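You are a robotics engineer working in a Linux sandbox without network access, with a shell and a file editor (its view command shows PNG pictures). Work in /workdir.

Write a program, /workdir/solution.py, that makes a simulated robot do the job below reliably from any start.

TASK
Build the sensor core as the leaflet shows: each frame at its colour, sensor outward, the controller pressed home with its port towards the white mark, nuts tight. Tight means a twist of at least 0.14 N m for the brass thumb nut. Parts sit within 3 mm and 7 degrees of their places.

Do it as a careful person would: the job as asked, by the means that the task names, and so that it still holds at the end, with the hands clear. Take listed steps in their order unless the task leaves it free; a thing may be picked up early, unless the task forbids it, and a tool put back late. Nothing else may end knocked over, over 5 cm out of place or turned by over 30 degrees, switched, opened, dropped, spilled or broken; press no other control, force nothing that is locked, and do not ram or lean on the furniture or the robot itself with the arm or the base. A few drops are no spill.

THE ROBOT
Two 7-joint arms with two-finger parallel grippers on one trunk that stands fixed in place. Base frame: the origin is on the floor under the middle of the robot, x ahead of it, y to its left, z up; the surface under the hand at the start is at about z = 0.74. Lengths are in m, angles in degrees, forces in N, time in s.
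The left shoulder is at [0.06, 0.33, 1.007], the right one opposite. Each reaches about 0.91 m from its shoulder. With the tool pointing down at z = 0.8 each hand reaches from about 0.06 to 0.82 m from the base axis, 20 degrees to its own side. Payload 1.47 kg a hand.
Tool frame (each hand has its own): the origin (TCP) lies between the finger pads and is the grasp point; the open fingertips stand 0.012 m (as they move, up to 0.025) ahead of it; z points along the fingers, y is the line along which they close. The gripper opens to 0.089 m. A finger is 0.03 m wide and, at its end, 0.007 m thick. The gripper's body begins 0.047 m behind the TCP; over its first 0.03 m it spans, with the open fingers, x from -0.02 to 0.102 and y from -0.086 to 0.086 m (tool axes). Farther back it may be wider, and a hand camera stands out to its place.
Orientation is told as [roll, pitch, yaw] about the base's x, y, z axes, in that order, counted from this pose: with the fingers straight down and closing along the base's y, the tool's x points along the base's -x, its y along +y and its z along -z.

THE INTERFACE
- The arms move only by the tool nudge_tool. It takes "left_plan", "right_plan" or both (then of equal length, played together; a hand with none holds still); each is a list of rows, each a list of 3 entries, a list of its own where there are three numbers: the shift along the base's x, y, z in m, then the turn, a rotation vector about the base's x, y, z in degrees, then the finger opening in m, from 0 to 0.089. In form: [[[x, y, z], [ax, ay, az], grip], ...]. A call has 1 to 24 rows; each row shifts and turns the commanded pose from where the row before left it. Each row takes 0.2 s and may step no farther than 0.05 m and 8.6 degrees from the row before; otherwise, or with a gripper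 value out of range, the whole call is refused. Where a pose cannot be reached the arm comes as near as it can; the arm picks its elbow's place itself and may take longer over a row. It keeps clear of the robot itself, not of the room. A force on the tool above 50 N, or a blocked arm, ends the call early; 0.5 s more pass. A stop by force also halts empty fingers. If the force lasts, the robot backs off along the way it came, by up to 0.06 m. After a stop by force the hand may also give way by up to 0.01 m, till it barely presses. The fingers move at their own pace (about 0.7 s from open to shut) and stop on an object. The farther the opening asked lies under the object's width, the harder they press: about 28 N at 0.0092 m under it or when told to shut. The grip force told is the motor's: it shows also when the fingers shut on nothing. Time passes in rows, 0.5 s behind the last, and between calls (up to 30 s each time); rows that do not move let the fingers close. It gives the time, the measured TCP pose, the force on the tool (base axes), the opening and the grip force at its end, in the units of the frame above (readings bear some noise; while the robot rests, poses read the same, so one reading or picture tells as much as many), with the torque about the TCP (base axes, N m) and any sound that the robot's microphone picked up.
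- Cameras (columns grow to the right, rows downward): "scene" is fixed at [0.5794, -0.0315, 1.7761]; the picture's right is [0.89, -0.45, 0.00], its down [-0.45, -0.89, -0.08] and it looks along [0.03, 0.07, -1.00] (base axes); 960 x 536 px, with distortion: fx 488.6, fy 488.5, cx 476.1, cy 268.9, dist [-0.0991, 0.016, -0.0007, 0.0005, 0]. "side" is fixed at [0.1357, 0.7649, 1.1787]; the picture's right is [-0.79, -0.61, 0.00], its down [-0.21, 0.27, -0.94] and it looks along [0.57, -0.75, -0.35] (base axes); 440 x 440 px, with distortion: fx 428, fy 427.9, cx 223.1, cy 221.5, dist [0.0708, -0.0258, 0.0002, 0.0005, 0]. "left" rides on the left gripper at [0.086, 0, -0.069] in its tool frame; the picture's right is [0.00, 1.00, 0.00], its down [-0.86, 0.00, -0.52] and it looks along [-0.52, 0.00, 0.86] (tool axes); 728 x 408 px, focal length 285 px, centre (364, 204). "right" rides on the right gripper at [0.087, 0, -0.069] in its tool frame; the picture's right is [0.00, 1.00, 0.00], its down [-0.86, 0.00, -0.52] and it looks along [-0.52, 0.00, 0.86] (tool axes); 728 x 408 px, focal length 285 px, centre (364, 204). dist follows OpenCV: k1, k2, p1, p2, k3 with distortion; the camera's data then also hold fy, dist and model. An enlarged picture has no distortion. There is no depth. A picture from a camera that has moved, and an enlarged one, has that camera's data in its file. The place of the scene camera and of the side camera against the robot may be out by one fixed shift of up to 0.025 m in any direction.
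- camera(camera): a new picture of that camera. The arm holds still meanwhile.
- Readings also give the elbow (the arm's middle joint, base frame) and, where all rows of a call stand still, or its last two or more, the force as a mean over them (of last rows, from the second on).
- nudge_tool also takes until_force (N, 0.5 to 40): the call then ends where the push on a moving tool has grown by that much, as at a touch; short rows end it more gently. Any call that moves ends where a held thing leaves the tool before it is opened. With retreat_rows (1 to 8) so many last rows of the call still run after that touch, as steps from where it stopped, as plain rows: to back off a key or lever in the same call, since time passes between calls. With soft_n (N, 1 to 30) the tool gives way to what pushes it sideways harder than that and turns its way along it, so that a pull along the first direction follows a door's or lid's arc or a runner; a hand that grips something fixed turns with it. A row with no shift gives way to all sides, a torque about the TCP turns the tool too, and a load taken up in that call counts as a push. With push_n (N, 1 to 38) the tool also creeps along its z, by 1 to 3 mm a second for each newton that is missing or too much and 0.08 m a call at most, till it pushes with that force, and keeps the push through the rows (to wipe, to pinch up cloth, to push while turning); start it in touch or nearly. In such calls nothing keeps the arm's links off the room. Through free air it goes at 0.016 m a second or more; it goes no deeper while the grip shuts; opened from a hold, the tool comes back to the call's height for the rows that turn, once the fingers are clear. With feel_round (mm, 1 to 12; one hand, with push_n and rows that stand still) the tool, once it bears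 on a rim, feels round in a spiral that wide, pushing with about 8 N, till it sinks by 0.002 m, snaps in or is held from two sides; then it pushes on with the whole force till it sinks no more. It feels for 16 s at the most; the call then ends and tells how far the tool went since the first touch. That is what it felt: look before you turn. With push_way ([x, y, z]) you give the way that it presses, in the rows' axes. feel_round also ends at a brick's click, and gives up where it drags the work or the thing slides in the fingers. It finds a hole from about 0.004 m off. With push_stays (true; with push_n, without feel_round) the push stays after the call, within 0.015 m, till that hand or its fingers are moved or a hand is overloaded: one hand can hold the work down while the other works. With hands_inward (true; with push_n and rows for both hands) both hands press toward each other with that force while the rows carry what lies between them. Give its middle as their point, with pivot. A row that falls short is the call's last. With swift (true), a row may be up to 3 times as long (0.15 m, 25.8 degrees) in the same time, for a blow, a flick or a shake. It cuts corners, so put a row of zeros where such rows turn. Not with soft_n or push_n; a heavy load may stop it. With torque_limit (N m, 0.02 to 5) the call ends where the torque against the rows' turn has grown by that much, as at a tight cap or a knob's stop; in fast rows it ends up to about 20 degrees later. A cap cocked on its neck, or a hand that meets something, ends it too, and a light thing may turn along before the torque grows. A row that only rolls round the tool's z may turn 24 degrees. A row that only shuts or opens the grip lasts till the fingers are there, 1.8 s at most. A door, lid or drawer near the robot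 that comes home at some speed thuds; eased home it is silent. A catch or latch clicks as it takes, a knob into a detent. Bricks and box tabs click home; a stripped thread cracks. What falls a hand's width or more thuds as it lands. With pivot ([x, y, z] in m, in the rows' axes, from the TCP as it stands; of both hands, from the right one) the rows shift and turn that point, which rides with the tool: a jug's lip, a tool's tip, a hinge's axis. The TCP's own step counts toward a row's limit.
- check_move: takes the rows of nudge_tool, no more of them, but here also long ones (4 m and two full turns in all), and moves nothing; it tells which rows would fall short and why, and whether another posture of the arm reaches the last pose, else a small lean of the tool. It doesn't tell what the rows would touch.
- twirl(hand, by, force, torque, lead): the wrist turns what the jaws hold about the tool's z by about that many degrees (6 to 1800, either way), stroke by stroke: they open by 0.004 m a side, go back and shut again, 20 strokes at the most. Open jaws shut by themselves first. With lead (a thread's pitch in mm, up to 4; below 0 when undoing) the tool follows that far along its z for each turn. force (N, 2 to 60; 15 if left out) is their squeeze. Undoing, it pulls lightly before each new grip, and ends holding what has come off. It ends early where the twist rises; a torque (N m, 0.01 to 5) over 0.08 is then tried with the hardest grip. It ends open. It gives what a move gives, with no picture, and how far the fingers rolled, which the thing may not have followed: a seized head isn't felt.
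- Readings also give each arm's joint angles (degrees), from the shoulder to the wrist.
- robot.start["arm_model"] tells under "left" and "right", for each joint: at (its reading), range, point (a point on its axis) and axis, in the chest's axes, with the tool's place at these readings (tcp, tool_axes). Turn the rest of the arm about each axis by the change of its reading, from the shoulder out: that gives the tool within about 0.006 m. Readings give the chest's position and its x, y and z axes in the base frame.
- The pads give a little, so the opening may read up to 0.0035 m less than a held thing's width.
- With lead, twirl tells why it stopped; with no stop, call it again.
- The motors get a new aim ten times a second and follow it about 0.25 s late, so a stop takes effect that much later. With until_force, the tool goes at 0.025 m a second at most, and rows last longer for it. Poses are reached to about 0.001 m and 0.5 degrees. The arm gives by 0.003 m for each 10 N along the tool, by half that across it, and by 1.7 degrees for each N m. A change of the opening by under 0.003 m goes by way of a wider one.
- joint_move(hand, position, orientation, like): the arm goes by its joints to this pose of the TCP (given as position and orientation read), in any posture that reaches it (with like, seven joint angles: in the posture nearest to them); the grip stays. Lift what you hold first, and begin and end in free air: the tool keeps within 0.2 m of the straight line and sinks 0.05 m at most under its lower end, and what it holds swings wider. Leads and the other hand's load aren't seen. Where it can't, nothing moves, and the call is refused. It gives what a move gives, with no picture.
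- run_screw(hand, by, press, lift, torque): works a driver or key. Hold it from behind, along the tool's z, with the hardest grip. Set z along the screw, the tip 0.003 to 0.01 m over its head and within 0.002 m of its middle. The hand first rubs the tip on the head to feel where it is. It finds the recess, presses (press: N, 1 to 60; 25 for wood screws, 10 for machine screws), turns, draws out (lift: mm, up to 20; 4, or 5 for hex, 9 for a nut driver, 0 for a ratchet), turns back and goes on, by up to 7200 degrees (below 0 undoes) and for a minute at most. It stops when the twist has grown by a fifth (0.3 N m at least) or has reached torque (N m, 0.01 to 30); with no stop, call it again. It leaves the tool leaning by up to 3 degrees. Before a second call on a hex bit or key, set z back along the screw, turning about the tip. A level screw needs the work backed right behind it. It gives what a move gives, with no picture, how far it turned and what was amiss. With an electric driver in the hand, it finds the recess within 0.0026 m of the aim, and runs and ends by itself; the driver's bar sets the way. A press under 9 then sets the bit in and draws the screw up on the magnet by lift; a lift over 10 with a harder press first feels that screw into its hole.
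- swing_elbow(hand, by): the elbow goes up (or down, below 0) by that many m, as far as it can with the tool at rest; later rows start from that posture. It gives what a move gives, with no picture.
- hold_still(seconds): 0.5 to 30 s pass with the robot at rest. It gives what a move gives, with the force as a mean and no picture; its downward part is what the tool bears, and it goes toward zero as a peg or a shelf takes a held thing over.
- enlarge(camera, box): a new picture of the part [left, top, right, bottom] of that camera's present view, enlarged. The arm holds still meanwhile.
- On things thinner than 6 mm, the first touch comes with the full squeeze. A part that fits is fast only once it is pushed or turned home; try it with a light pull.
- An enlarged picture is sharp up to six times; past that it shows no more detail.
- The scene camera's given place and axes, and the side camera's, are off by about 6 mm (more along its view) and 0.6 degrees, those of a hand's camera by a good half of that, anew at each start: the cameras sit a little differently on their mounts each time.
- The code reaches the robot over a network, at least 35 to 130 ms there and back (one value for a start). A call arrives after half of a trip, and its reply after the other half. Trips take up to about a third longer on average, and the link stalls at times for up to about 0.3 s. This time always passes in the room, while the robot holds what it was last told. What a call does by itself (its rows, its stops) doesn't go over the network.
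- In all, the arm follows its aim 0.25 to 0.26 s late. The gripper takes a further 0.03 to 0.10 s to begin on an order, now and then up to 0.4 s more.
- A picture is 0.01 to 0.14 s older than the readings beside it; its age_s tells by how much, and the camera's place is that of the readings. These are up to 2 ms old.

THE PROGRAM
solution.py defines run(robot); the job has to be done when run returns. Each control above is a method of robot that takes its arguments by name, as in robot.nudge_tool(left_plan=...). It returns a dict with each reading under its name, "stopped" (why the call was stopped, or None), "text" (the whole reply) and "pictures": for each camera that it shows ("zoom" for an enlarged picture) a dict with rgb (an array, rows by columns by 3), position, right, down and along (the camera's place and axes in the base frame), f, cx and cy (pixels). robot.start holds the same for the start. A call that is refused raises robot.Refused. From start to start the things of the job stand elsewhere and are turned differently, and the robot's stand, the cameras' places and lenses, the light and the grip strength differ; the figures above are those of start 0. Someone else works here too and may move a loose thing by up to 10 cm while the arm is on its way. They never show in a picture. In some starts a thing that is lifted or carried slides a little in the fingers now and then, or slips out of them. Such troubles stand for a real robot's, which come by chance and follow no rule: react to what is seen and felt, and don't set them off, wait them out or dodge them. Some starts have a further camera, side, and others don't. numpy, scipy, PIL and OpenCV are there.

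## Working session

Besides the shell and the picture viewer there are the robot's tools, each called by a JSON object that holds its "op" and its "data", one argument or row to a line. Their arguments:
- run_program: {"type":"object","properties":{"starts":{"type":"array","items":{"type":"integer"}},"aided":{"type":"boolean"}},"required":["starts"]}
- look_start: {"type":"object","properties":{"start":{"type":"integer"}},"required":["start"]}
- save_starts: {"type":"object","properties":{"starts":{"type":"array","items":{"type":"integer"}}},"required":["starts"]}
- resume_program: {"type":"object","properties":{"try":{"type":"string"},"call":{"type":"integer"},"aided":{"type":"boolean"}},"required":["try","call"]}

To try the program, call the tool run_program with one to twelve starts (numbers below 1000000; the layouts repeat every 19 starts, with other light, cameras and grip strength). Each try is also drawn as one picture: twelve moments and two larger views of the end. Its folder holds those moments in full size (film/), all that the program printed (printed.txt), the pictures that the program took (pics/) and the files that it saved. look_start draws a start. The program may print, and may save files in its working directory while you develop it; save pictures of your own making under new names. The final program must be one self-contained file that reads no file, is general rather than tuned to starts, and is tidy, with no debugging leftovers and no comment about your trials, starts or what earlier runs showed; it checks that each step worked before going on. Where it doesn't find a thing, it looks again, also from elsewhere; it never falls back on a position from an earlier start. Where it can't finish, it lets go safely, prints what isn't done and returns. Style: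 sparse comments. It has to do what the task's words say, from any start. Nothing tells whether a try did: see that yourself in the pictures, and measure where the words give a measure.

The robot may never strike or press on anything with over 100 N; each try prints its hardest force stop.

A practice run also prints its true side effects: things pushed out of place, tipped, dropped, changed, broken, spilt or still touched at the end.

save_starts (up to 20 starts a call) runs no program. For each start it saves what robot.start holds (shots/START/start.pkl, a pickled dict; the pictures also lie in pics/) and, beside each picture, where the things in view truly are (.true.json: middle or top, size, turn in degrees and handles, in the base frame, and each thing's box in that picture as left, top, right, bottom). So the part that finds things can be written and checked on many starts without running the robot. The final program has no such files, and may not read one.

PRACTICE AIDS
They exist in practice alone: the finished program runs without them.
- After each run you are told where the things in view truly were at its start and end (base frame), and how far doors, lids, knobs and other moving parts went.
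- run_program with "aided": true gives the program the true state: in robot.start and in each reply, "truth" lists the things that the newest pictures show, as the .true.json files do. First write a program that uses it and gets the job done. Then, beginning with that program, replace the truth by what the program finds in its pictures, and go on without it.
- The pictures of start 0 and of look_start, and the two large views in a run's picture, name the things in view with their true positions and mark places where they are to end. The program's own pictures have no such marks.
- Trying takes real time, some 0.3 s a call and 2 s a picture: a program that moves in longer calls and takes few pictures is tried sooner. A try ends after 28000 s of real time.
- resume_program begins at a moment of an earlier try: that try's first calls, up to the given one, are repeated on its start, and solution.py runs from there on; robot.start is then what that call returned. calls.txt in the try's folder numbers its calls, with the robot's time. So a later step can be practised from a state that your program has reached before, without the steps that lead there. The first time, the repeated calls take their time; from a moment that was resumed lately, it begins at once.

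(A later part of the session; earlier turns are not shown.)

```bash
cd /workdir && cat src/a_geom.py src/b_models.py
```

```text
"""Builds the sensor core: finds each part by its edges, picks it up and seats it."""
import math
from dataclasses import dataclass, replace
from functools import cached_property, lru_cache
from itertools import chain, compress, permutations, product, takewhile
from operator import itemgetter

import cv2
import numpy as np
from scipy.spatial.transform import Rotation

MM = 1e-3
TABLE = 0.74
EX, EY, EZ = np.eye(3)
DOWN = np.diag([-1.0, 1.0, -1.0])
FIRST = itemgetter(0)


class Trouble(Exception):
    """A move did not work; it is worth another try."""


class Lost(Exception):
    """The job cannot go on."""


# ---------------------------------------------------------------- geometry

def rot(vector):
    return cv2.Rodrigues(np.radians(np.asarray(vector, float)))[0]


def rotvec(R):
    return Rotation.from_matrix(R).as_rotvec(degrees=True)


def rz(angle):
    return rot(EZ * angle)


def pose(R=None, p=(0, 0, 0)):
    T = np.eye(4)
    if R is not None:
        T[:3, :3] = R
    T[:3, 3] = p
    return T


def at(x=0.0, y=0.0, z=0.0, yaw=0.0):
    """A pose from millimetres and a heading."""
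    return pose(rz(yaw), np.array([x, y, z]) * MM)


def inv(T):
    return pose(T[:3, :3].T, -T[:3, :3].T @ T[:3, 3])


def apply(T, points):
    return np.asarray(points) @ T[:3, :3].T + T[:3, 3]


def shifted(T, shift):
    return pose(T[:3, :3], T[:3, 3] + shift)


def lifted(T, height):
    return shifted(T, EZ * height)


def turned(T, vector, about):
    R = rot(vector)
    return pose(R @ T[:3, :3], about + R @ (T[:3, 3] - about))


def unit(v):
    return v / np.maximum(np.linalg.norm(v, axis=-1, keepdims=True), 1e-12)


def norm(v):
    return math.sqrt(np.vdot(v, v))


def wrap(angle, period=360.0):
    return (angle + period / 2) % period - period / 2


def heading(v):
    return math.degrees(math.atan2(v[1], v[0]))


def towards(angle):
    return rz(angle)[:, 0]


def between(a, b):
    return math.degrees(math.acos(max(-1, min(1, a @ b / (norm(a) * norm(b))))))


def rect(x0, x1, y0, y1, radius=0.0):
    if not radius:
        return np.array([[x0, y0], [x1, y0], [x1, y1], [x0, y1]], float)
    centres = rect(x0 + radius, x1 - radius, y0 + radius, y1 - radius)
    return np.array([c + radius * towards(180 + 90 * k + a)[:2]
                     for k, c in enumerate(centres) for a in (0, 30, 60, 90)])


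def circle(x, y, radius):
    n = int(np.clip(radius * 3, 12, 48))
    return np.array([(x, y) + radius / np.cos(np.pi / n) * towards(360 * k / n)[:2] for k in range(n)])


def quarters(points):
    return [np.asarray(points, float) @ rz(90 * k)[:2, :2].T for k in range(4)]


def sides(polygon):
    return zip(polygon, np.roll(polygon, -1, 0))


class Shape:
    """The edges that show in a picture and the convex solids that hide or block, built in mm."""

    def __init__(self, step=2.0):
        self.step, self.rows, self.solids, self.marks = step, [], [], []

    def edge(self, a, b, face, other=None, smooth=False):
        a, b = np.array(a, float), np.array(b, float)
        count = max(1, int(norm(b - a) / self.step + 0.37))
        for k in range(count):
            point = (a + (b - a) * (k + 0.5) / count) * MM
            self.rows.append([*point, *unit(b - a), *face, *(face if other is None else other), smooth])

    def paint(self, polygon, z, face=EZ, closed=True):
        for a, b in list(sides(polygon))[:None if closed else -1]:
            self.edge([*a, z], [*b, z], face)

    def mark(self, colour, spots, z):
        self.marks += [(colour, np.array([x, y, z + 0.4]) * MM) for x, y in spots]

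    def walls(self, polygon, z0, z1, rims="oo", hole=False, closed=True):
        """Edges of an anticlockwise outline drawn out from z0 to z1.

        The lower and the upper rim each count always (a), only as the outline (o) or never (-).
        """
        along = unit(np.roll(polygon, -1, 0) - polygon)
        out = np.c_[along[:, 1], -along[:, 0], np.zeros(len(polygon))] * (-1 if hole else 1)
        for k, (a, b) in enumerate(list(sides(polygon))[:None if closed else -1]):
            for kind, z, face in zip(rims, (z0, z1), (-EZ, EZ)):
                if kind != "-":
                    self.edge([*a, z], [*b, z], face, out[k], kind == "o")
            if not hole and z1 - z0 > 4:
                self.edge([*a, z0], [*a, z1], out[k - 1], out[k], True)

    def rolled(self, x, y, radius, z, up):
        """Outlines of the four rounded edges round a box's top or bottom."""
        for k, (reach, half) in enumerate(((x, y), (y, x)) * 2):
            R = rz(90 * k)
            for a in range(0, 91, 15):
                point, first, second = (rot(-EY * up * b)[:, 0] for b in (a, max(a - 7.5, 0), min(a + 7.5, 90)))
                middle = [reach, 0, z] + radius * point
                self.edge(R @ (middle - EY * half), R @ (middle + EY * half), R @ first, R @ second, True)

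    def solid(self, polygon, z0, z1):
        polygon = polygon[::max(1, len(polygon) // 12)]
        along = unit(np.roll(polygon, -1, 0) - polygon)
        out = np.c_[along[:, 1], -along[:, 0], np.zeros(len(polygon))]
        limits = np.r_[(out[:, :2] * polygon).sum(1), z1, -z0]
        corners = np.array([[*p, z] for p in polygon for z in (z0, z1)])
        self.solids.append((np.vstack([out, EZ, -EZ]), limits * MM, corners * MM))

    def prism(self, polygon, z0, z1, rims="oo"):
        self.walls(polygon, z0, z1, rims)
        self.solid(polygon, z0, z1)

    def include(self, other, T):
        """Takes in another shape's edges and solids at that pose."""
        R, rows = T[:3, :3], other.table
        self.rows += np.c_[apply(T, rows[:, :3]), rows[:, 3:12] @ np.kron(np.eye(3), R.T), rows[:, 12]].tolist()
        self.solids += [(normals @ R.T, limits + normals @ R.T @ T[:3, 3], apply(T, corners))
                        for normals, limits, corners in other.solids]

    @cached_property
    def table(self):
        return np.array(self.rows)

    @cached_property
    def corners(self):
        return np.vstack([s[2] for s in self.solids])

    @cached_property
    def middle(self):
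        return (self.corners.min(0) + self.corners.max(0)) / 2

    @cached_property
    def radius(self):
        return np.linalg.norm(self.corners - self.middle, axis=1).max()

    @cached_property
    def skin(self):
        """Points over the solids' surfaces."""
        points = []
        for _, _, corners in self.solids:
            low, high = corners[::2], corners[1::2]
            ring = np.vstack([np.linspace(a, b, int(norm(b - a) / 0.004) + 1, endpoint=False)
                              for a, b in sides(low)])
            height = high[0, 2] - low[0, 2]
            points += [ring + EZ * h for h in np.linspace(0, height, int(height / 0.005) + 2)]
            core = (ring[::2] + ring.mean(0)) / 2
            points += [core, core + EZ * height]
        return np.vstack(points)

    @cached_property
    def plain(self):
        """The bare outlines of the solids."""
        plain = Shape()
        plain.marks = self.marks
        for _, _, corners in self.solids:
            plain.prism(corners[::2, :2] / MM, *corners[:2, 2] / MM)
        return plain

    def hides(self, points, eye, margin):
        hidden = np.zeros(len(points), bool)
        if not (np.linalg.norm(np.cross(unit(points - eye), self.middle - eye), axis=1) < self.radius + margin).any():
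            return hidden
        for normals, limits, _ in self.solids:
            room = limits + margin - points @ normals.T
            rate = (eye - points) @ normals.T
            t = room / np.where(np.abs(rate) < 1e-9, 1e-9, rate)
            enter = np.where(rate <= -1e-9, t, 0).max(1)
            leave = np.where(rate > -1e-9, t, 1).min(1)
            hidden |= np.maximum(enter, 0) < leave
        return hidden

    def telling(self, eye):
        """Which colour marks count from there: not hidden, nor meant to lie beside the shape and in line with it."""
        points = np.array([point for _, point in self.marks])
        beside = np.array([" " in name and self.gap(point[None]) > 0.003 for name, point in self.marks])
        return ~self.hides(points, eye, 0) & ~(beside & self.hides(points, 2 * points - eye, 0.002))

    def gap(self, points):
        """About how far the nearest of the points is from the solids."""
        return min((points @ normals.T - limits).max(1).min() for normals, limits, _ in self.solids)

    def seen(self, T, eye, hiders=(), most=700):
        """Edge points in sight from the eye, with their directions, in the base frame."""
        rows = self.table
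        local = apply(inv(T), eye)
        ray = unit(local - rows[:, :3])
        first, second = (ray * rows[:, 6:9]).sum(1) > 0.02, (ray * rows[:, 9:12]).sum(1) > 0.02
        keep = np.where(rows[:, 12] > 0, first ^ second, first | second)
        rows = rows[keep & (np.abs((ray * rows[:, 3:6]).sum(1)) < 0.96)]
        if len(rows) > most:
            rows = rows[np.linspace(0, len(rows) - 1, most).astype(int)]
        rows = rows[~self.hides(rows[:, :3], local, -0.25 * MM)]
        points, along = apply(T, rows[:, :3]), rows[:, 3:6] @ T[:3, :3].T
        for shape, where in hiders:
            back = inv(where)
            free = ~shape.hides(apply(back, points), apply(back, eye), 0.3 * MM)
            points, along = points[free], along[free]
        return points, along


# ---------------------------------------------------------------- the parts, in mm

FLOOR, PLATE, ROD, ROD_TIP, SUPPORT, POST = 7.7, 8.5, 47.0, 106.0, 40.3, 84.0
SLOTS = (-66, -22, 22, 66)
SIDES = {"yellow": 0, "green": 90, "blue": 180, "red": 270}


def base_shape():
    s = Shape(2.5)
    s.solid(rect(-62, 62, -62, 62), 0, PLATE - 0.2)
    for strip in quarters([[59.9, 29.9], [51.3, 29.9], [51.3, -29.9], [59.9, -29.9]]):
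        s.paint(strip, PLATE, closed=False)
    for colour, spots in zip(SIDES, quarters([[56.5, -22], [56.5, 0], [56.5, 22]])):
        s.mark(colour, spots, PLATE)
    for x, y in quarters([ROD, ROD]):
        s.prism(circle(x, y, 2.8), PLATE, 93, "--")
        s.prism(circle(x, y, 3.0), 94, ROD_TIP - 2, "--")
    s.walls(rect(-32.2, 32.2, -33.7, -4.3), PLATE, PLATE + 3.3, hole=True)
    s.walls(np.array([[-35, -19], [-35, -36], [35, -36], [35, -19]]), PLATE, PLATE + 3.3, closed=False)
    s.walls(circle(0, 19.5, 18.25), PLATE, PLATE + 3.3, hole=True)
    s.walls(circle(0, 19.5, 20.3), PLATE, PLATE + 3.3)
    for x, y in ((38.5, 11), (-38.5, 0)):
        s.prism(rect(x - 3.4, x + 3.4, -17.9, 17.9), PLATE, SUPPORT, "-a")
        s.prism(circle(x, y, 1.9), SUPPORT, 46, "--")
    for bracket in quarters([[40.1, 60.4], [40.1, 56.6], [56.6, 56.6], [56.6, 40.1], [60.4, 40.1]]):
        s.walls(bracket, PLATE, PLATE + 3.9, closed=False)
    return s


def battery_shape():
    s = Shape()
    s.prism(rect(-31.2, 31.2, -13.7, 13.7, 3.2), 2.7, 13.6, "--")
    s.solid(rect(-28.5, 28.5, -11, 11), 0, 16.3)
    s.rolled(28.5, 11, 2.7, 13.6, 1)
    s.rolled(28.5, 11, 2.7, 2.7, -1)
    s.paint(rect(7.5, 26.6, -10.7, 10.7), 16.3)
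    s.mark("orange", [*rect(-24, -12, -7, 7), *rect(-6, 2, -7, 7)], 16.3)
    s.mark("orange", [*rect(-20, 20, -12.6, 12.6), (-30, 0)], 15.5)
    s.mark("not orange", rect(12, 22, -6, 6), 16.3)
    s.mark("not orange", [*rect(-18, 18, -23, 23), (-41, 0), (41, 0)], 8)
    s.mark("orange", [*rect(-22, 22, -6, 6), *rect(-10, 14, -4, 4)], -0.8)
    s.mark("orange", [*rect(-26, 26, -14, 14), *rect(-31.6, 31.6, -5, 5)], 8)
    for z in (-10, 26):
        s.mark("not orange", [(-15, 0), (15, 0)], z)
    return s


def motor_shape():
    s = Shape(1.5)
    s.prism(circle(0, 0, 17.4), 0, 18)
    s.solid(rect(-12.5, 12.5, -12.5, 12.5), 22.6, 24.2)
    for i in (-1, 1):
        s.prism(rect(*sorted((i * 7.3, i * 13.1)), -5.05, 5.05), 24.2, 27.6, "-a")
        s.paint(circle(0, i * 9.6, 3.2), 24.7)
        s.mark("not dark", [(i * 10.2, -2), (i * 10.2, 2)], 27.6)
        for j in (-1, 1):
            ear = [(i * 11.9, j * 11.5) + 4.7 * towards(heading((i, j)) + a)[:2] for a in range(-90, 91, 20)]
            s.paint(np.array(ear), 24.2, closed=False)
            s.paint(np.array(ear), 23, -EZ, closed=False)
            s.mark("dark", [(i * 14.3, j * 13.9), (i * 15.3, j * 11), (i * 11.4, j * 14.9)], 22)
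            s.solid(circle(i * 11.9, j * 11.5, 4.6), 22.6, 24.2)
    s.mark("dark", [*rect(-8, 8, -10, 10), *rect(-3, 3, -3, 3)], 24.2)
    s.mark("dark", quarters([15, 0]), 18)
    s.mark("not dark", quarters([26, 0]) + quarters([20, 20]), 12)
    s.mark("dark", quarters([10, 0]), -0.8)
    s.mark("dark", quarters([18.2, 0]) + quarters([12.9, 12.9]), 6)
    s.mark("not dark", [(-6, 0), (6, 0)], -10)
    return s


def deck_shape():
    s = Shape()
    s.prism(rect(-43, 43, -22, 22, 2), 0, 1.6, "--")
    for outline in (rect(-43, 43, -22, 22, 2), circle(38.6, 11, 2.35), circle(-38.6, 0, 2.35)):
        s.paint(outline, 1.6)
        s.paint(outline, 0, -EZ)
    s.paint(np.array([[42.3, 5.6], [28.3, 5.6], [28.3, -20.4], [42.3, -20.4]]), 1.6, closed=False)
    s.prism(rect(-20, 20, 11, 14.5), 1.6, 10.1)
    s.prism(rect(-20, 20, -14.5, -11), 1.6, 10.1)
    s.mark("green", [*rect(-37, -28, -15, 15), (-33, 8), (-33, -8), (0, 0), (31, 17), (-12, 19), (12, -19)], 1.6)
    s.mark("green", [*rect(-33, 33, -14, 0), *rect(-12, 12, -13, 13)], -0.8)
    s.mark("not green", rect(32, 38, -15, 0), 1.6)
    s.mark("not green", [*rect(-25, 25, -30, 30), (-51, 0), (51, 0)], 1.6)
    return s


def controller_shape():
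    s = Shape(1.5)
    s.prism(rect(-25.9, 25.9, -14.55, 14.55, 2), 8, 9.6)
    s.prism(rect(-18.5, -1.15, -7.85, 7.85), 9.6, 12.7, "-a")
    s.prism(rect(20.4, 26.4, -3.9, 3.9), 9.6, 12.2, "-a")
    for i in (-1, 1):
        s.solid(rect(-19, 19, i * 12.7 - 1.2, i * 12.7 + 1.2), 0, 8)
        for j in (-1, 1):
            s.paint(circle(i * 23.2, j * 11.85, 1.4), 9.6)
            s.paint(circle(i * 23.2, j * 11.85, 1.4), 8, -EZ)
    s.mark("dark", [*rect(3, 10, -8, 8), *rect(-22.5, 15, -5, 5), (6, 0), (12, 0)], 9.6)
    s.mark("dark", [*rect(-14, -6, -4, 4), *rect(6, 20, -4, 4)], 7.2)
    s.mark("not dark", rect(-14, -6, -4, 4), 12.7)
    s.mark("not dark", [*rect(-15, 15, -23, 23), (-34, 0), (34, 0)], 5)
    return s


def post_shape():
    s = Shape(1.2)
    s.solid(rect(-8.9, 8.9, -8.9, 8.9), 0, POST)
    for z, face in ((POST, EZ), (0, -EZ)):
        s.paint(circle(0, 0, 3.3), z, face)
        for notch in quarters([[8.9, -1.5], [4.9, -1.5], [4.9, 1.5], [8.9, 1.5]]):
            s.paint(notch, z, face, closed=False)
        for k, i in product(range(4), (-1, 1)):
            R = rz(90 * k)
            s.edge(R @ [8.9, i * 1.8, z], R @ [8.9, i * 8.1, z], face, R @ EX)
    s.step = 3.5
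    s.walls(rect(-8.9, 8.9, -8.9, 8.9, 0.8), 0, POST, "--")
    for z in (8, 30, 54, 76):
        s.mark("dark", quarters([9.4, 0]), z)
    s.mark("not dark", quarters([21, 0]), -2)
    s.mark("not dark", quarters([21, 0]), POST + 2)
    return s


def frame_shape(colour):
    """Lies in the xy plane, its top towards y and its sensor towards z."""
    s = Shape(2.5)
    s.walls(np.vstack(quarters([[41.5, -26.5], [41.5, 26.5]])), -1, 1, "aa")
    corner = [[41.5, 26.5], [26.5, 41.5], [25.5, 33.2], [33.2, 25.5]]
    for block in [*quarters(rect(33.2, 41.5, -26.5, 26.5)), *quarters(corner), rect(-14.9, 14.9, -11.9, 11.9)]:
        s.solid(block, -1, 1)
    for z, face in ((1, EZ), (-1, -EZ)):
        for line in ([[33.2, -22], [33.2, 22]], [[19.65, 16], [27.65, 24]], [[16, 19.65], [24, 27.65]]):
            for copy in quarters(line):
                s.paint(copy, z, face, closed=False)
        for i in (-1, 1):
            s.edge([i * 14.9, -10, z], [i * 14.9, 10, z], face)
            s.edge([-9, i * 11.9, z], [9, i * 11.9, z], face)
        s.mark(colour, np.vstack(quarters([[37.3, -18], [37.3, 18]])), z * 1.4 - 0.4)
    s.mark(colour, rect(-7, 7, -4, 4), -1.8)
    s.mark("not " + colour, rect(-7, 7, -4, 4), 2.7)
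    s.step = 1.5
    s.prism(rect(-12.7, 12.7, -8.7, 8.7, 2.5), 1, 2.7, "-a")
    return s


def top_shape():
    s = Shape(2.5)
    for line in ([[51.5, -34], [51.5, 34]], [[42.7, -32], [42.7, 32]], [[56.9, 39], [56.9, 54.9]],
                 [[54.9, 56.9], [39, 56.9]], [[22.7, 19], [37.7, 34]], [[19, 22.7], [34, 37.7]]):
        for copy in quarters(line):
            s.paint(copy, 3, closed=False)
            s.paint(copy, 0, -EZ, closed=False)
    for x, y in quarters([ROD, ROD]):
        s.paint(circle(x, y, 3.55), 3)
    for block in quarters(rect(42.7, 51.5, -37, 37)) + quarters(rect(37, 56.9, 37, 56.9)):
        s.solid(block, 0, 3)
    s.prism(circle(0, 0, 21.8), 3, 5.8)
    s.prism(circle(0, 0, 11), 5.8, 29.1, "-o")
    s.mark("dark", quarters([17, 0]) + quarters([12, 12]), 5.8)
    s.mark("dark", quarters([5, 5]), 29.1)
    s.mark("not dark", quarters([33, 0]) + quarters([24, 24]), 3)
    return s


def nut_shape():
    s = Shape(1.5)
    s.prism(circle(0, 0, 11), 3.3, 12.2)
    s.prism(circle(0, 0, 7), 0, 2.7, "a-")
    s.paint(circle(0, 0, 3.65), 12.8)
    s.paint(circle(0, 0, 3.65), 0, -EZ)
    s.mark("brass", quarters([8, 0]) + quarters([5, 5]), 12.8)
    s.mark("brass", quarters([9, 0]) + quarters([6.5, 6.5]), 2.4)
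    s.mark("not brass", quarters([18, 0]) + quarters([13, 13]), 7)
    return s


def collar_shape():
    """The ring that shows only on a nut that lies upside down."""
    s = Shape(1)
    s.paint(circle(0, 0, 7), 0, -EZ)
    s.solids = nut_shape().solids
    return s


def stand_shape():
    s = Shape(4)
    s.prism(rect(-52, 52, -96, 96), 0, 8, "oa")
    for y in (-72, -24, 24, 72):
        s.prism(circle(-24, y, 2.4), 8, 14, "--")
        s.mark("dark", [(24, y)], 30)
        s.mark("dark", [(24, y)], 80)
    s.mark("beige", [(x, y) for x in (-45, -2, 45) for y in (-89, -48, 0, 48, 89)], 8)
    s.mark("not beige", [*rect(-64, 64, -60, 60), *rect(-30, 30, -108, 108)], 4)
    return s


def rack_shape():
    s = Shape(4)
    s.prism(rect(-50, 50, -88, 88), 0, 22, "aa")
    s.mark("beige", [(x, y) for x in (-43, 43) for y in (-82, -44, 0, 44, 82)], 22)
    s.mark("not beige", [*rect(-66, 66, -60, 60), *rect(-30, 30, -105, 105)], 10)
    for y in SLOTS:
        s.paint(rect(-42.3, 42.3, y - 1.3, y + 1.3), 22)
        s.mark("vivid", [(-15, y - 1), (15, y - 1)], 83)
    return s


@lru_cache
def hand_shape(gap):
    """The gripper in its tool frame, open by a whole number of millimetres."""
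    s, inner, tip = Shape(), gap / 2, fingertip(gap * MM) / MM
    for i in (-1, 1):
        for half, thick, back, front in ((15, 6.5, 10, 0), (15, 12.5, 41, 10), (9, 21, 65, 36)):
            s.solid(rect(-half, half, *sorted((i * inner, i * (inner + thick)))), tip - back, tip - front)
    s.solid(rect(-8, 8, -54 - 0.4 * gap, 54 + 0.4 * gap), -77, -37)
    s.solid(rect(-21, 21, -46, 46), -77, -47)
    s.solid(rect(-40, 40, -50, 50, 20), -200, -77)
    s.solid(rect(20, 106, -16, 16), -115, -66)
    return s


def fingertip(gap):
    """How far the fingertips stand ahead of the TCP."""
    return np.interp(gap / MM, (30, 45, 60, 75, 89), (25, 23.5, 21, 17, 12)) * MM
```

```bash
cd /workdir && cat src/c_vision.py src/d_arm.py
```

```text
# ---------------------------------------------------------------- seeing

# hue, its spread, and the depths of colour at which it begins to count and counts in full
HUES = {"red": (28, 22, 0.2, 0.45), "orange": (49, 18, 0.12, 0.3), "yellow": (75, 18, 0.22, 0.45),
        "brass": (81, 23, 0.16, 0.33), "beige": (69, 40, 0.035, 0.075), "green": (160, 47, 0.12, 0.3),
        "blue": (-113, 45, 0.1, 0.3)}


def sample(image, u):
    u = np.ascontiguousarray(u - 0.5, np.float32)
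    return cv2.remap(image, u.reshape(-1, u.shape[-2], 2), None, cv2.INTER_LINEAR,
                     borderMode=cv2.BORDER_REPLICATE).reshape(*u.shape[:-1], -1)


def tones(rgb):
    """Lightness and two colour opponents on a log scale, so that shade leaves the colours be."""
    r, g, b = np.moveaxis(np.log(rgb.astype(np.float32) + 16), -1, 0)
    return np.stack([(r + g + b) / 3, r - g, (r + g) / 2 - b], -1)


def ramp(x, low, high):
    return np.clip((x - low) / (high - low), 0, 1)


def likeness(colour, tone, grey):
    """From 0 to 1: how well the tones go by that name, where the table has that grey."""
    light, a, b = np.moveaxis(tone - grey, -1, 0)
    depth = np.hypot(a, b)
    if colour == "dark":
        return ramp(-light, 0.5, 0.95) * ramp(-depth, -0.8, -0.55)
    if colour == "vivid":
        return ramp(depth, 0.14, 0.3)
    hue, width, low, high = HUES[colour]
    like = ramp(depth, low, high) * np.exp(-(wrap(np.degrees(np.arctan2(b, a)) - hue) / width) ** 4)
    if colour == "beige":
        return like * ramp(-depth, -0.4, -0.25)
    if colour == "brass":
        glare = ramp(tone[..., 0] + tone[..., 2] / 3, 5.5, 5.56) * ramp(light, 0.05, 0.15)
        return np.maximum(like, 0.85 * glare)
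    return like


def slopes(image, blur):
    image = cv2.GaussianBlur(image, (0, 0), blur)
    return [cv2.Sobel(image, cv2.CV_32F, *order, scale=1 / 8) for order in ((1, 0), (0, 1))]


class View:
    """A picture with its camera's pose; hiders are the shapes known to stand in the way."""

    def __init__(self, picture, camera, hiders=()):
        self.rgb, self.f = picture["rgb"], picture["f"]
        self.centre = np.array([picture["cx"], picture["cy"]])
        self.size = np.array(self.rgb.shape[1::-1])
        self.camera, self.hiders, self.levels = camera, list(hiders), {}

    @property
    def eye(self):
        return self.camera[:3, 3]

    @cached_property
    def tones(self):
        return tones(self.rgb)

    @cached_property
    def slopes(self):
        return slopes(self.tones, 0.9)

    def project(self, points):
        local = (points - self.eye) @ self.camera[:3, :3]
        return self.centre + self.f * local[..., :2] / np.maximum(local[..., 2:], 1e-3)

    def inside(self, u, border=4):
        return ((u > border) & (u < self.size - border)).all(-1)

    @cached_property
    def grey(self):
        line = np.linspace(0, 1, 40)
        u = self.project(np.array([[0.3 + 0.5 * a, b - 0.5, TABLE] for a in line for b in line]))
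        if self.inside(u).sum() < 200:
            u = np.array(list(product(line, line))) * self.size
        tone = sample(self.tones, u[self.inside(u)][None])[0]
        return np.median(tone[tone[:, 0] >= np.percentile(tone[:, 0], 25)], 0)

    def colours(self, shape, T, hiders=()):
        """For each of the shape's colour marks in sight: whether it should show, and how well it does."""
        points = apply(T, np.array([p for _, p in shape.marks]))
        u = self.project(points)
        seen = self.inside(u) & shape.telling(apply(inv(T), self.eye))
        for other, where in [*self.hiders, *hiders]:
            seen &= ~other.hides(apply(inv(where), points), apply(inv(where), self.eye), 0)
        tone = sample(self.tones, u[None] + np.array([[-0.7, -0.7], [0.7, 0.7]])[:, None]).mean(0)
        return [(" " not in name, likeness(name.split()[-1], t, self.grey))
                for (name, _), t, ok in zip(shape.marks, tone, seen) if ok]

    def outline(self, shape, T, hiders=(), most=700):
        """Visible edge points, their pixels and normals, and the pixels' motion per metre."""
        points, along = shape.seen(T, self.eye, [*self.hiders, *hiders], most)
        u = self.project(points)
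        keep = self.inside(u)
        points, along, u = points[keep], along[keep], u[keep]
        motion = np.stack([self.project(points + e * 1e-5) - u for e in np.eye(3)], -1) * 1e5
        tangent = unit(np.einsum("nij,nj->ni", motion, along))
        return points, u, np.c_[-tangent[:, 1], tangent[:, 0]], motion

    def match(self, shape, T, reach, hiders=()):
        """For each edge point: its place, its normal, the offset to the picture's edge and a weight."""
        points, u, normal, motion = self.outline(shape, T, hiders)
        if len(points) < 3:
            return np.zeros((0, 3)), np.zeros((0, 3)), np.zeros(0), np.zeros(0)
        pull = np.einsum("ni,nij->nj", normal, motion)
        scale = np.linalg.norm(pull, axis=1)
        span = max(reach * np.median(scale), 1.5)
        steps = np.arange(-np.ceil(span) - 1, np.ceil(span) + 1.1, 0.5)
        tangent = np.c_[normal[:, 1], -normal[:, 0]]
        spots = (u[:, None, None] + steps[:, None] * normal[:, None, None]
                 + np.array([-1.5, 0, 1.5])[:, None, None] * tangent[:, None, None])
        across = sum(sample(g, spots).mean(1) * normal[:, k, None, None] for k, g in enumerate(self.slopes))
        aside = sum(sample(g, spots[:, 1]) * tangent[:, k, None, None] for k, g in enumerate(self.slopes))
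        strength = np.linalg.norm(across, axis=-1)
        left, here, right = strength[:, :-2], strength[:, 1:-1], strength[:, 2:]
        peak = (here >= left) & (here > right) & (here > 1.7 * np.linalg.norm(aside, axis=-1)[:, 1:-1])
        merit = peak * np.sqrt(here) * np.exp(-(steps[1:-1] / span) ** 2)
        pick = np.arange(len(u)), merit.argmax(1)
        bend = np.minimum(left[pick] - 2 * here[pick] + right[pick], -1e-9)
        offset = steps[1:-1][pick[1]] + 0.25 * np.clip((left[pick] - right[pick]) / bend, -1, 1)
        weight = peak[pick] * here[pick] ** 2 / (here[pick] ** 2 + 0.025 ** 2)
        return points, pull / scale[:, None], offset / scale, weight

    def grain(self, shrink):
        """Edge directions as doubled angles, in a picture made smaller."""
        shrink = 1.25 ** max(0, round(np.log(shrink) / np.log(1.25)))
        if shrink not in self.levels:
            small = cv2.resize(self.tones, None, fx=1 / shrink, fy=1 / shrink, interpolation=cv2.INTER_AREA)
            gx, gy = slopes(small, 0.7)
            xx, xy, yy = (gx * gx).sum(-1), (gx * gy).sum(-1), (gy * gy).sum(-1)
            field = np.stack([xx - yy, 2 * xy], -1) / (xx + yy + 0.04 ** 2)[..., None]
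            self.levels[shrink] = cv2.GaussianBlur(field, (0, 0), 0.6)
        return self.levels[shrink], shrink


def sweep(shape, poses, views, shifts, step, hiders=(), keep=4):
    """The best few of all the poses under all the shifts, with their scores."""
    scores = np.zeros((len(poses), len(shifts)))
    for k, T in enumerate(poses):
        count = 0
        for view in views:
            points, u, normal, motion = view.outline(shape, T, hiders, 220)
            if len(points) < 3:
                continue
            field, shrink = view.grain(0.8 * step * view.f / norm(apply(T, shape.middle) - view.eye))
            spots = (u + (shifts @ motion.reshape(-1, 3).T).reshape(len(shifts), -1, 2)) / shrink
            doubled = np.c_[normal[:, 0] ** 2 - normal[:, 1] ** 2, 2 * normal[:, 0] * normal[:, 1]]
            scores[k] += sample(field, spots).reshape(len(shifts), -1) @ doubled.ravel()
            count += len(points)
        scores[k] /= count + 10
    found = []
    for index in np.argsort(-scores, axis=None)[:60 * keep]:
        k, j = divmod(index, len(shifts))
        T = shifted(poses[k], shifts[j])
        if all(np.abs(apply(T, shape.corners) - apply(other, shape.corners)).max() > 3 * step for _, other in found):
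            found.append((scores[k, j], T))
            if len(found) == keep:
                break
    return found


def tint(shape, T, views, hiders=()):
    """Near 1 where the colours are as they should be, near 0 where they are not."""
    marks = np.array([m for view in views for m in view.colours(shape, T, hiders)], float).reshape(-1, 2)
    wanted, like = marks.T
    return (wanted @ like) / (wanted.sum() + 0.3) - ((1 - wanted) @ like) / ((1 - wanted).sum() + 1)


def spots(shape, rest, headings, view, centre, span, keep, step=0.003):
    """The poses within span of the centre at which the picture's colours suit the shape best."""
    border = int((shape.radius + 0.03) / step)
    nx, ny = (np.asarray(span) / step * np.ones(2)).astype(int)
    x, y = np.meshgrid(*(c + np.arange(-n - border, n + border + 1) * step for c, n in zip(centre, (nx, ny))),
                       indexing="ij")
    blurred = cv2.GaussianBlur(view.tones, (0, 0), 0.3 * step * view.f / (view.eye[2] - TABLE))

    @lru_cache
    def plan_view(colour, level):
        u = view.project(np.stack([x, y, np.full_like(x, TABLE + level * step)], -1))
        return (likeness(colour, sample(blurred, u), view.grey) * view.inside(u)).astype(np.float32)

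    marks = [(name, apply(rest, p)) for name, p in compress(shape.marks, shape.telling(rest[2, :3] * 10))]
    wanted = np.array([" " not in name for name, _ in marks])
    weights = np.where(wanted, 1 / wanted.sum(), -1 / max(1, (~wanted).sum()))
    scores = np.zeros((len(headings), 2 * nx + 1, 2 * ny + 1), np.float32)
    for score, angle in zip(scores, headings):
        R = rz(angle)
        for (name, point), weight in zip(marks, weights):
            i, j, level = np.round(R @ point / step).astype(int) + (border, border, 0)
            score += weight * plan_view(name.split()[-1], level)[i:i + 2 * nx + 1, j:j + 2 * ny + 1]
    best, found = scores.max(0), []
    while len(found) < keep and best.max() > 0.15:
        i, j = np.unravel_index(best.argmax(), best.shape)
        place = x[i + border, j + border], y[i + border, j + border], TABLE
        found.append((best[i, j], pose(rz(headings[scores[:, i, j].argmax()]), place) @ rest))
        best[max(0, i - 5):i + 6, max(0, j - 5):j + 6] = 0
    return found


def stitched(pictures, camera):
    """One view out of several enlargements from the same place."""
    f = np.median([p["f"] for p in pictures])
    boxes = [(np.array([[0, 0], p["rgb"].shape[1::-1]]) - (p["cx"], p["cy"])) * f / p["f"] for p in pictures]
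    low = np.min(boxes, (0, 1))
    size = tuple((np.max(boxes, (0, 1)) - low).astype(int))
    whole = np.zeros((*size[::-1], 3), np.uint8) + np.median(pictures[0]["rgb"], (0, 1)).astype(np.uint8)
    for p, box in sorted(zip(pictures, boxes), key=lambda pair: pair[0]["f"]):
        scale = f / p["f"]
        warp = np.c_[np.eye(2) * scale, box[0] - low + (scale - 1) / 2]
        cv2.warpAffine(p["rgb"], warp, size, whole, borderMode=cv2.BORDER_TRANSPARENT)
    return View({"rgb": whole, "f": f, "cx": -low[0], "cy": -low[1]}, camera)


def grid(span, step, first=EX, second=EY):
    line = np.arange(-round(span / step), round(span / step) + 1) * step
    return np.array([a * first + b * second for a in line for b in line if np.hypot(a, b) <= span * 1.1])


def robust_solve(J, offset, weight, reach, stiffness, drift):
    """One weighted least-squares step, held back by a prior from which the estimate is `drift` away."""
    x = np.zeros(J.shape[1])
    for _ in range(5):
        w = weight / (1 + ((offset - J @ x) / max(0.35 * reach, 0.12 * MM)) ** 2) / (0.5 * MM) ** 2
        x = np.linalg.solve((J.T * w) @ J + np.diag(stiffness), (J.T * w) @ offset - stiffness * drift)
    return x


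def twist_rows(points, normals, about, axes):
    return np.c_[normals @ axes, np.radians(np.cross(points - about, normals)) @ axes]


def twisted(T, x, about, axes):
    return shifted(turned(T, axes @ x[3:], about), axes @ x[:3])


def agreement(shape, T, views, hiders=()):
    """The share of the shape's visible edges that the pictures show where they should be."""
    hits = count = 0
    for view in views:
        _, _, offset, weight = view.match(shape, T, 0.5 * MM, hiders)
        pixel = norm(apply(T, shape.middle) - view.eye) / view.f
        hits += (weight * np.exp(-(offset / max(0.4 * MM, 1.3 * pixel)) ** 2)).sum()
        count += len(weight)
    return hits / (count + 5)


def fit(shape, T, views, play, axes=np.eye(3), about=None, hiders=(), reaches=(1.6, 1.0, 0.6, 0.4)):
    """Pulls a pose onto the pictures' edges; play is its spread in mm and degrees along the axes."""
    about = apply(T, shape.middle) if about is None else about
    stiffness = 1 / (np.array(play, float) * [MM, MM, MM, 1, 1, 1]) ** 2
    x, now = np.zeros(6), T
    for reach in np.array(reaches) * MM:
        points, normals, offset, weight = map(np.concatenate, zip(*(v.match(shape, now, reach, hiders) for v in views)))
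        J = twist_rows(points, normals, about + axes @ x[:3], axes)
        x = x + robust_solve(J, offset, weight, reach, stiffness, x)
        now = twisted(T, x, about, axes)
    return agreement(shape, now, views, hiders), now


def sighting(shape, T, view):
    """Matches for a level thing that one picture shows up to 25 mm from where it was expected."""
    middle = apply(T, shape.middle)
    poses = [turned(T, EZ * angle, middle) for angle in (-3, 0, 3)]
    found = sweep(shape, poses, [view], grid(0.025, 0.002), 0.002, keep=3)
    _, there = max((fit(shape, P, [view], (5, 5, 5, 1, 1, 5)) for _, P in found), key=FIRST)
    points = np.repeat(apply(T, shape.corners), 2, 0)
    normals = unit(np.cross(points - view.eye, np.tile(view.camera[:3, :2].T, (len(shape.corners), 1))))
    offset = ((apply(there @ inv(T), points) - points) * normals).sum(1)
    return points, normals, offset, np.ones(len(offset))


def calibrate(shape, T, views):
    """Finds the hand camera's offset on its mount from several views of one level thing."""
    stiffness = 1 / np.array([0.02, 0.02, 2e-5, 0.003, 0.003, 10, 0.005, 0.005, 0.005, 0.6, 0.6, 0.6]) ** 2
    given, about = [v.camera for v in views], apply(T, shape.middle)
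    x, now = np.zeros(12), T
    for reach in np.array([6, 2.5, 1.5, 1.0, 0.6, 0.4, 0.4]) * MM:
        rows = []
        for view in views:
            points, normals, offset, weight = sighting(shape, T, view) if now is T else view.match(shape, now, reach)
            rows.append(np.c_[twist_rows(points, normals, about, np.eye(3)),
                              -twist_rows(points, normals, view.eye, view.camera[:3, :3]), offset, weight])
        rows = np.vstack(rows)
        x = x + robust_solve(rows[:, :12], rows[:, 12], rows[:, 13], reach, stiffness, x)
        now, mount = twisted(T, x[:6], about, np.eye(3)), pose(rot(x[9:]), x[6:9])
        for view, camera in zip(views, given):
            view.camera = camera @ mount
    return mount, now

# ---------------------------------------------------------------- the arms

LENS = np.array([0.0866, 0, -0.0693])
LENS_AXES = np.array([[0, -0.8563, -0.5165], [1, 0, 0], [0, -0.5165, 0.8563]])
OPEN = 0.089


def tool(p, yaw, lean=(0, 0, 0)):
    return pose(rot(lean) @ rz(yaw) @ DOWN, p)


def split(T):
    """A tool pose's lean from straight down, as a rotation vector, and its yaw."""
    lean = unit(np.cross(-EZ, T[:3, 2])) * between(-EZ, T[:3, 2])
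    return lean, heading(rot(-lean) @ T[:3, 1]) - 90


def lean_of(T):
    return between(T[:3, 2], -EZ)


def footprint(T):
    """Where the tool and its camera stand over the table."""
    return apply(T, [-0.1 * EZ, LENS])[:, :2]


def way_out(T):
    """The steepest way up that runs between the fingers."""
    return unit(EZ - T[:3, 1] * T[2, 1])


def backed(T, distance):
    return shifted(T, way_out(T) * distance)


def stance(point, azimuth, distance, slant=20.0, off_axis=20.0, aside=0.0):
    """The tool pose whose camera sees the point from that azimuth, at that slant from the vertical."""
    R = rz(azimuth + 180) @ rot(EY * (off_axis - slant)) @ DOWN
    return pose(R, point - R @ (LENS + distance * rot(-EY * off_axis) @ rot(EX * aside) @ EZ))


def zoom_box(pixels, size):
    """A box of the picture's proportions round the pixels."""
    low, high = np.clip(pixels.min(0), 0, size), np.clip(pixels.max(0), 0, size)
    half = size * np.clip(((high - low + 8) / size).max(), 1 / 6, 1) / 2
    middle = np.clip((low + high) / 2, half, size - half)
    return [int(round(v)) for v in (*(middle - half), *(middle + half))]


def camera_pose(picture):
    u, _, vt = np.linalg.svd(np.array([picture["right"], picture["down"], picture["along"]]).T)
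    return pose(u @ vt, picture["position"])


HOMES = {1: tool((0.27, 0.46, 1.02), 70), -1: tool((0.31, -0.33, 1.02), -38)}


class Linkage:
    """An arm's joints, from their axes and the tool's pose at one set of angles."""

    def __init__(self, model, chest, T):
        self.zero, self.T = np.array(model["at"]), T
        self.points, self.axes = apply(chest, model["point"]), model["axis"] @ chest[:3, :3].T

    def forward(self, angles):
        """The tool's pose, and a point and the direction of each joint's axis."""
        T, points, axes = np.eye(4), [], []
        for point, axis, angle in zip(self.points, self.axes, angles - self.zero):
            points.append(apply(T, point))
            axes.append(T[:3, :3] @ axis)
            T = T @ turned(np.eye(4), unit(axis) * angle, point)
        return T @ self.T, np.array(points), np.array(axes)

    def solve(self, goal, angles):
        """Angles near the given ones that reach the goal with the first joint kept; or None."""
        angles = np.array(angles, float)
        for _ in range(25):
            T, points, axes = self.forward(angles)
            error = np.r_[goal[:3, 3] - T[:3, 3], 0.2 * np.radians(rotvec(goal[:3, :3] @ T[:3, :3].T))]
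            if norm(error) < 2e-4:
                return angles
            J = np.c_[np.cross(axes, T[:3, 3] - points), 0.2 * axes][1:]
            step = np.degrees(np.linalg.solve(J @ J.T + 2e-5 * np.eye(6), J @ error))
            angles[1:] += step * min(1, 20 / np.abs(step).max())
        return None


class Arm:
    def __init__(self, robot, readings, name):
        self.robot, self.readings, self.name = robot, readings, name
        self.side = 1 if name == "left" else -1
        self.shoulder = np.array([0.06, 0.33 * self.side, 1.007])
        self.grip, self.aim, self.mount = min(self.gap, OPEN), self.T, np.eye(4)
        self.lens = robot.start["pictures"][name]
        self.load = self.held = self.pinch = None
        self.heard = ""
        chest = pose(np.array(readings["chest axes"]).T, readings["chest position"])
        self.linkage, self.wall = Linkage(readings["arm_model"][name], chest, self.T), -0.48
        self.home, self.avoid = HOMES[self.side], footprint(HOMES[-self.side])

    def read(self, what):
        return np.array(self.readings[f"{self.name}_{what}"], float)

    @property
    def T(self):
        R = Rotation.from_euler("xyz", self.read("orientation"), degrees=True).as_matrix()
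        return pose(R @ DOWN, self.read("position"))

    @property
    def gap(self):
        return float(self.read("finger_gap"))

    @property
    def force(self):
        return self.read("ft_force")

    @property
    def parked(self):
        return norm(self.T[:3, 3] - self.home[:3, 3]) < 0.02

    @property
    def holds(self):
        return self.gap > max(0.0006, self.pinch.width * MM - 0.005)

    def call(self, control, **arguments):
        reply = getattr(self.robot, control)(**arguments)
        self.readings.update(reply)
        self.heard += str(reply.get("heard", ""))
        return reply

    def wrist(self, T):
        """How far the wrist is wound, from 0 to 360; at both ends the camera faces the shoulder."""
        return (self.side * (split(T)[1] - heading(T[:3, 3] - self.shoulder)) + 10) % 360 - 10

    def stretch(self, T):
        d = T[:3, 3] - 0.247 * T[:3, 2] - self.shoulder
        axial = d @ T[:3, 2]
        return np.hypot(axial, norm(d - axial * T[:3, 2]) - 0.076)

    def posture(self, T):
        """Joint angles for a pose, with the elbow as upright as the wall lets it be."""
        azimuth = -self.side * heading(T[:3, 3] - 0.247 * T[:3, 2] - self.shoulder)
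        angles = self.linkage.solve(T, [azimuth, 0, 0, 110, 0, 70, self.wrist(T) - 180])
        for _ in range(14):
            if angles is None or self.elbow_room(angles) > 0.025:
                break
            inward = self.linkage.solve(T, angles + np.eye(7)[0] * 4 * np.sign(angles[1]))
            if inward is None or abs(inward[6]) > 172 or self.elbow_room(inward) < self.elbow_room(angles) + 0.0005:
                break
            angles = inward
        return None if angles is None or abs(angles[6]) > 174 else angles

    def elbow_room(self, angles):
        return self.linkage.forward(angles)[1][3, 1] - 0.135 - self.wall

    def swing(self, T, angles):
        """Goes to a pose by the joints."""
        orientation = Rotation.from_matrix(T[:3, :3] @ DOWN).as_euler("xyz", degrees=True)
        try:
            reply = self.call("joint_move", hand=self.name, position=T[:3, 3].tolist(),
                              orientation=orientation.tolist(), like=angles.tolist())
        except self.robot.Refused as why:
            note("refused", why)  #dbg
            return self.move(T)
        if np.abs(self.read("joint angles") - angles).max() > 8: note("posture", angles, self.read("joint angles"))  #dbg
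        self.aim = self.T if reply["stopped"] else T
        return reply["stopped"]

    def line(self, start, goal, step):
        """Poses from start to goal, turning the way round that the wrist can go."""
        (lean0, yaw0), (lean1, yaw1) = split(start), split(goal)
        swing = wrap(heading(goal[:3, 3] - self.shoulder) - heading(start[:3, 3] - self.shoulder))
        turn = self.side * (self.wrist(goal) - self.wrist(start)) + swing
        shift = goal[:3, 3] - start[:3, 3]
        count = int(max(norm(shift) / step, (norm(lean1 - lean0) + abs(turn)) / 7.5)) + 1
        return [tool(start[:3, 3] + shift * s, yaw0 + turn * s, lean0 + (lean1 - lean0) * s)
                for s in np.arange(1, count + 1) / count]

    def rows(self, start, poses):
        return [[(b[:3, 3] - a[:3, 3]).tolist(), rotvec(b[:3, :3] @ a[:3, :3].T).tolist(), self.grip]
                for a, b in zip([start, *poses], poses)]

    def play(self, rows, **options):
        for k in range(0, len(rows), 24):
            reply = self.call("nudge_tool", **{f"{self.name}_plan": rows[k:k + 24]}, **options)
            if reply["stopped"]:
                note("stop", self.name, reply["stopped"], self.force)  #dbg
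                self.aim = self.T
                break
            for shift, turn, _ in rows[k:k + 24]:
                self.aim = pose(rot(turn) @ self.aim[:3, :3], self.aim[:3, 3] + shift)
        return reply["stopped"]

    def move(self, *goals, step=0.04, **options):
        poses = [self.aim]
        for goal in goals:
            poses += self.line(poses[-1], goal, step)
        return self.play(self.rows(poses[0], poses[1:]), **options)

    def miss(self, goal, point):
        """The shift of a point in the tool frame, and the turn, that are left to reach the goal."""
        return apply(goal, point) - apply(self.T, point), rotvec(goal[:3, :3] @ self.T[:3, :3].T)

    def steer(self, shift, turn, point, count=1, **options):
        """Shifts that point and turns about it; turns finer than the arm can make are left out."""
        turn = np.clip(np.where(np.abs(turn) > 0.3, 0.8 * turn, 0), -5, 5)
        lever = self.T[:3, :3] @ point
        shift = shift + lever - rot(turn) @ lever
        count = max(count, int(norm(shift) / 0.02) + 1)
        return self.play([[(shift / count).tolist(), (turn / count).tolist(), self.grip]] * count, **options)

    def settle(self, goal, point=np.zeros(3), within=0.7 * MM):
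        for _ in range(6):
            shift, turn = self.miss(goal, point)
            if np.abs(shift).max() < within and np.abs(turn).max() < 0.45:
                return
            self.steer(0.8 * shift, turn, point)

    def fingers(self, opening):
        self.grip = float(np.clip(opening, 0, OPEN))
        self.play(self.rows(self.aim, [self.aim]))

    @property
    def hand(self):
        return hand_shape(round(self.gap / MM)), self.T

    def reaches(self, T):
        return (self.stretch(T) < 0.638 and abs(self.wrist(T) - 180) < (165 if self.side > 0 else 152)
                and norm((T[:3, 3] - 0.247 * T[:3, 2] - self.shoulder)[:2]) > 0.2
                and apply(T, hand_shape(89).corners)[:, 1].min() - 0.02 > self.wall
                and (np.linalg.norm(footprint(T)[:, None] - self.avoid, axis=-1) > [[0.21, 0.18], [0.18, 0.15]]).all())

    def works(self, T, height):
        return self.reaches(T) and self.reaches(lifted(T, height))

    def suits(self, T):
        """A tool that leans far needs a closer check of the joints."""
        if lean_of(T) < 20:
            return True
        angles = self.posture(T)
        return angles is not None and abs(angles[6]) < 168 and self.elbow_room(angles) > 0.015

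    def view(self, points=None, *hiders):
        """A picture from the hand's camera, enlarged round the points if there are any."""
        self.call("hold_still", seconds=0.5)
        if points is None:
            picture = self.robot.camera(camera=self.name)["pictures"][self.name]
        else:
            whole = View(self.lens, self.T @ pose(LENS_AXES, LENS) @ self.mount)
            box = zoom_box(whole.project(points), whole.size)
            picture = self.robot.enlarge(camera=self.name, box=box)["pictures"]["zoom"]
        axes = camera_pose(picture)[:3, :3]
        camera = pose(axes, self.T[:3, 3] + axes @ LENS_AXES.T @ LENS)
        fingers = Shape()
        fingers.solids = self.hand[0].solids[:6]
        return View(picture, camera @ self.mount, [(fingers, self.T), *hiders])
```

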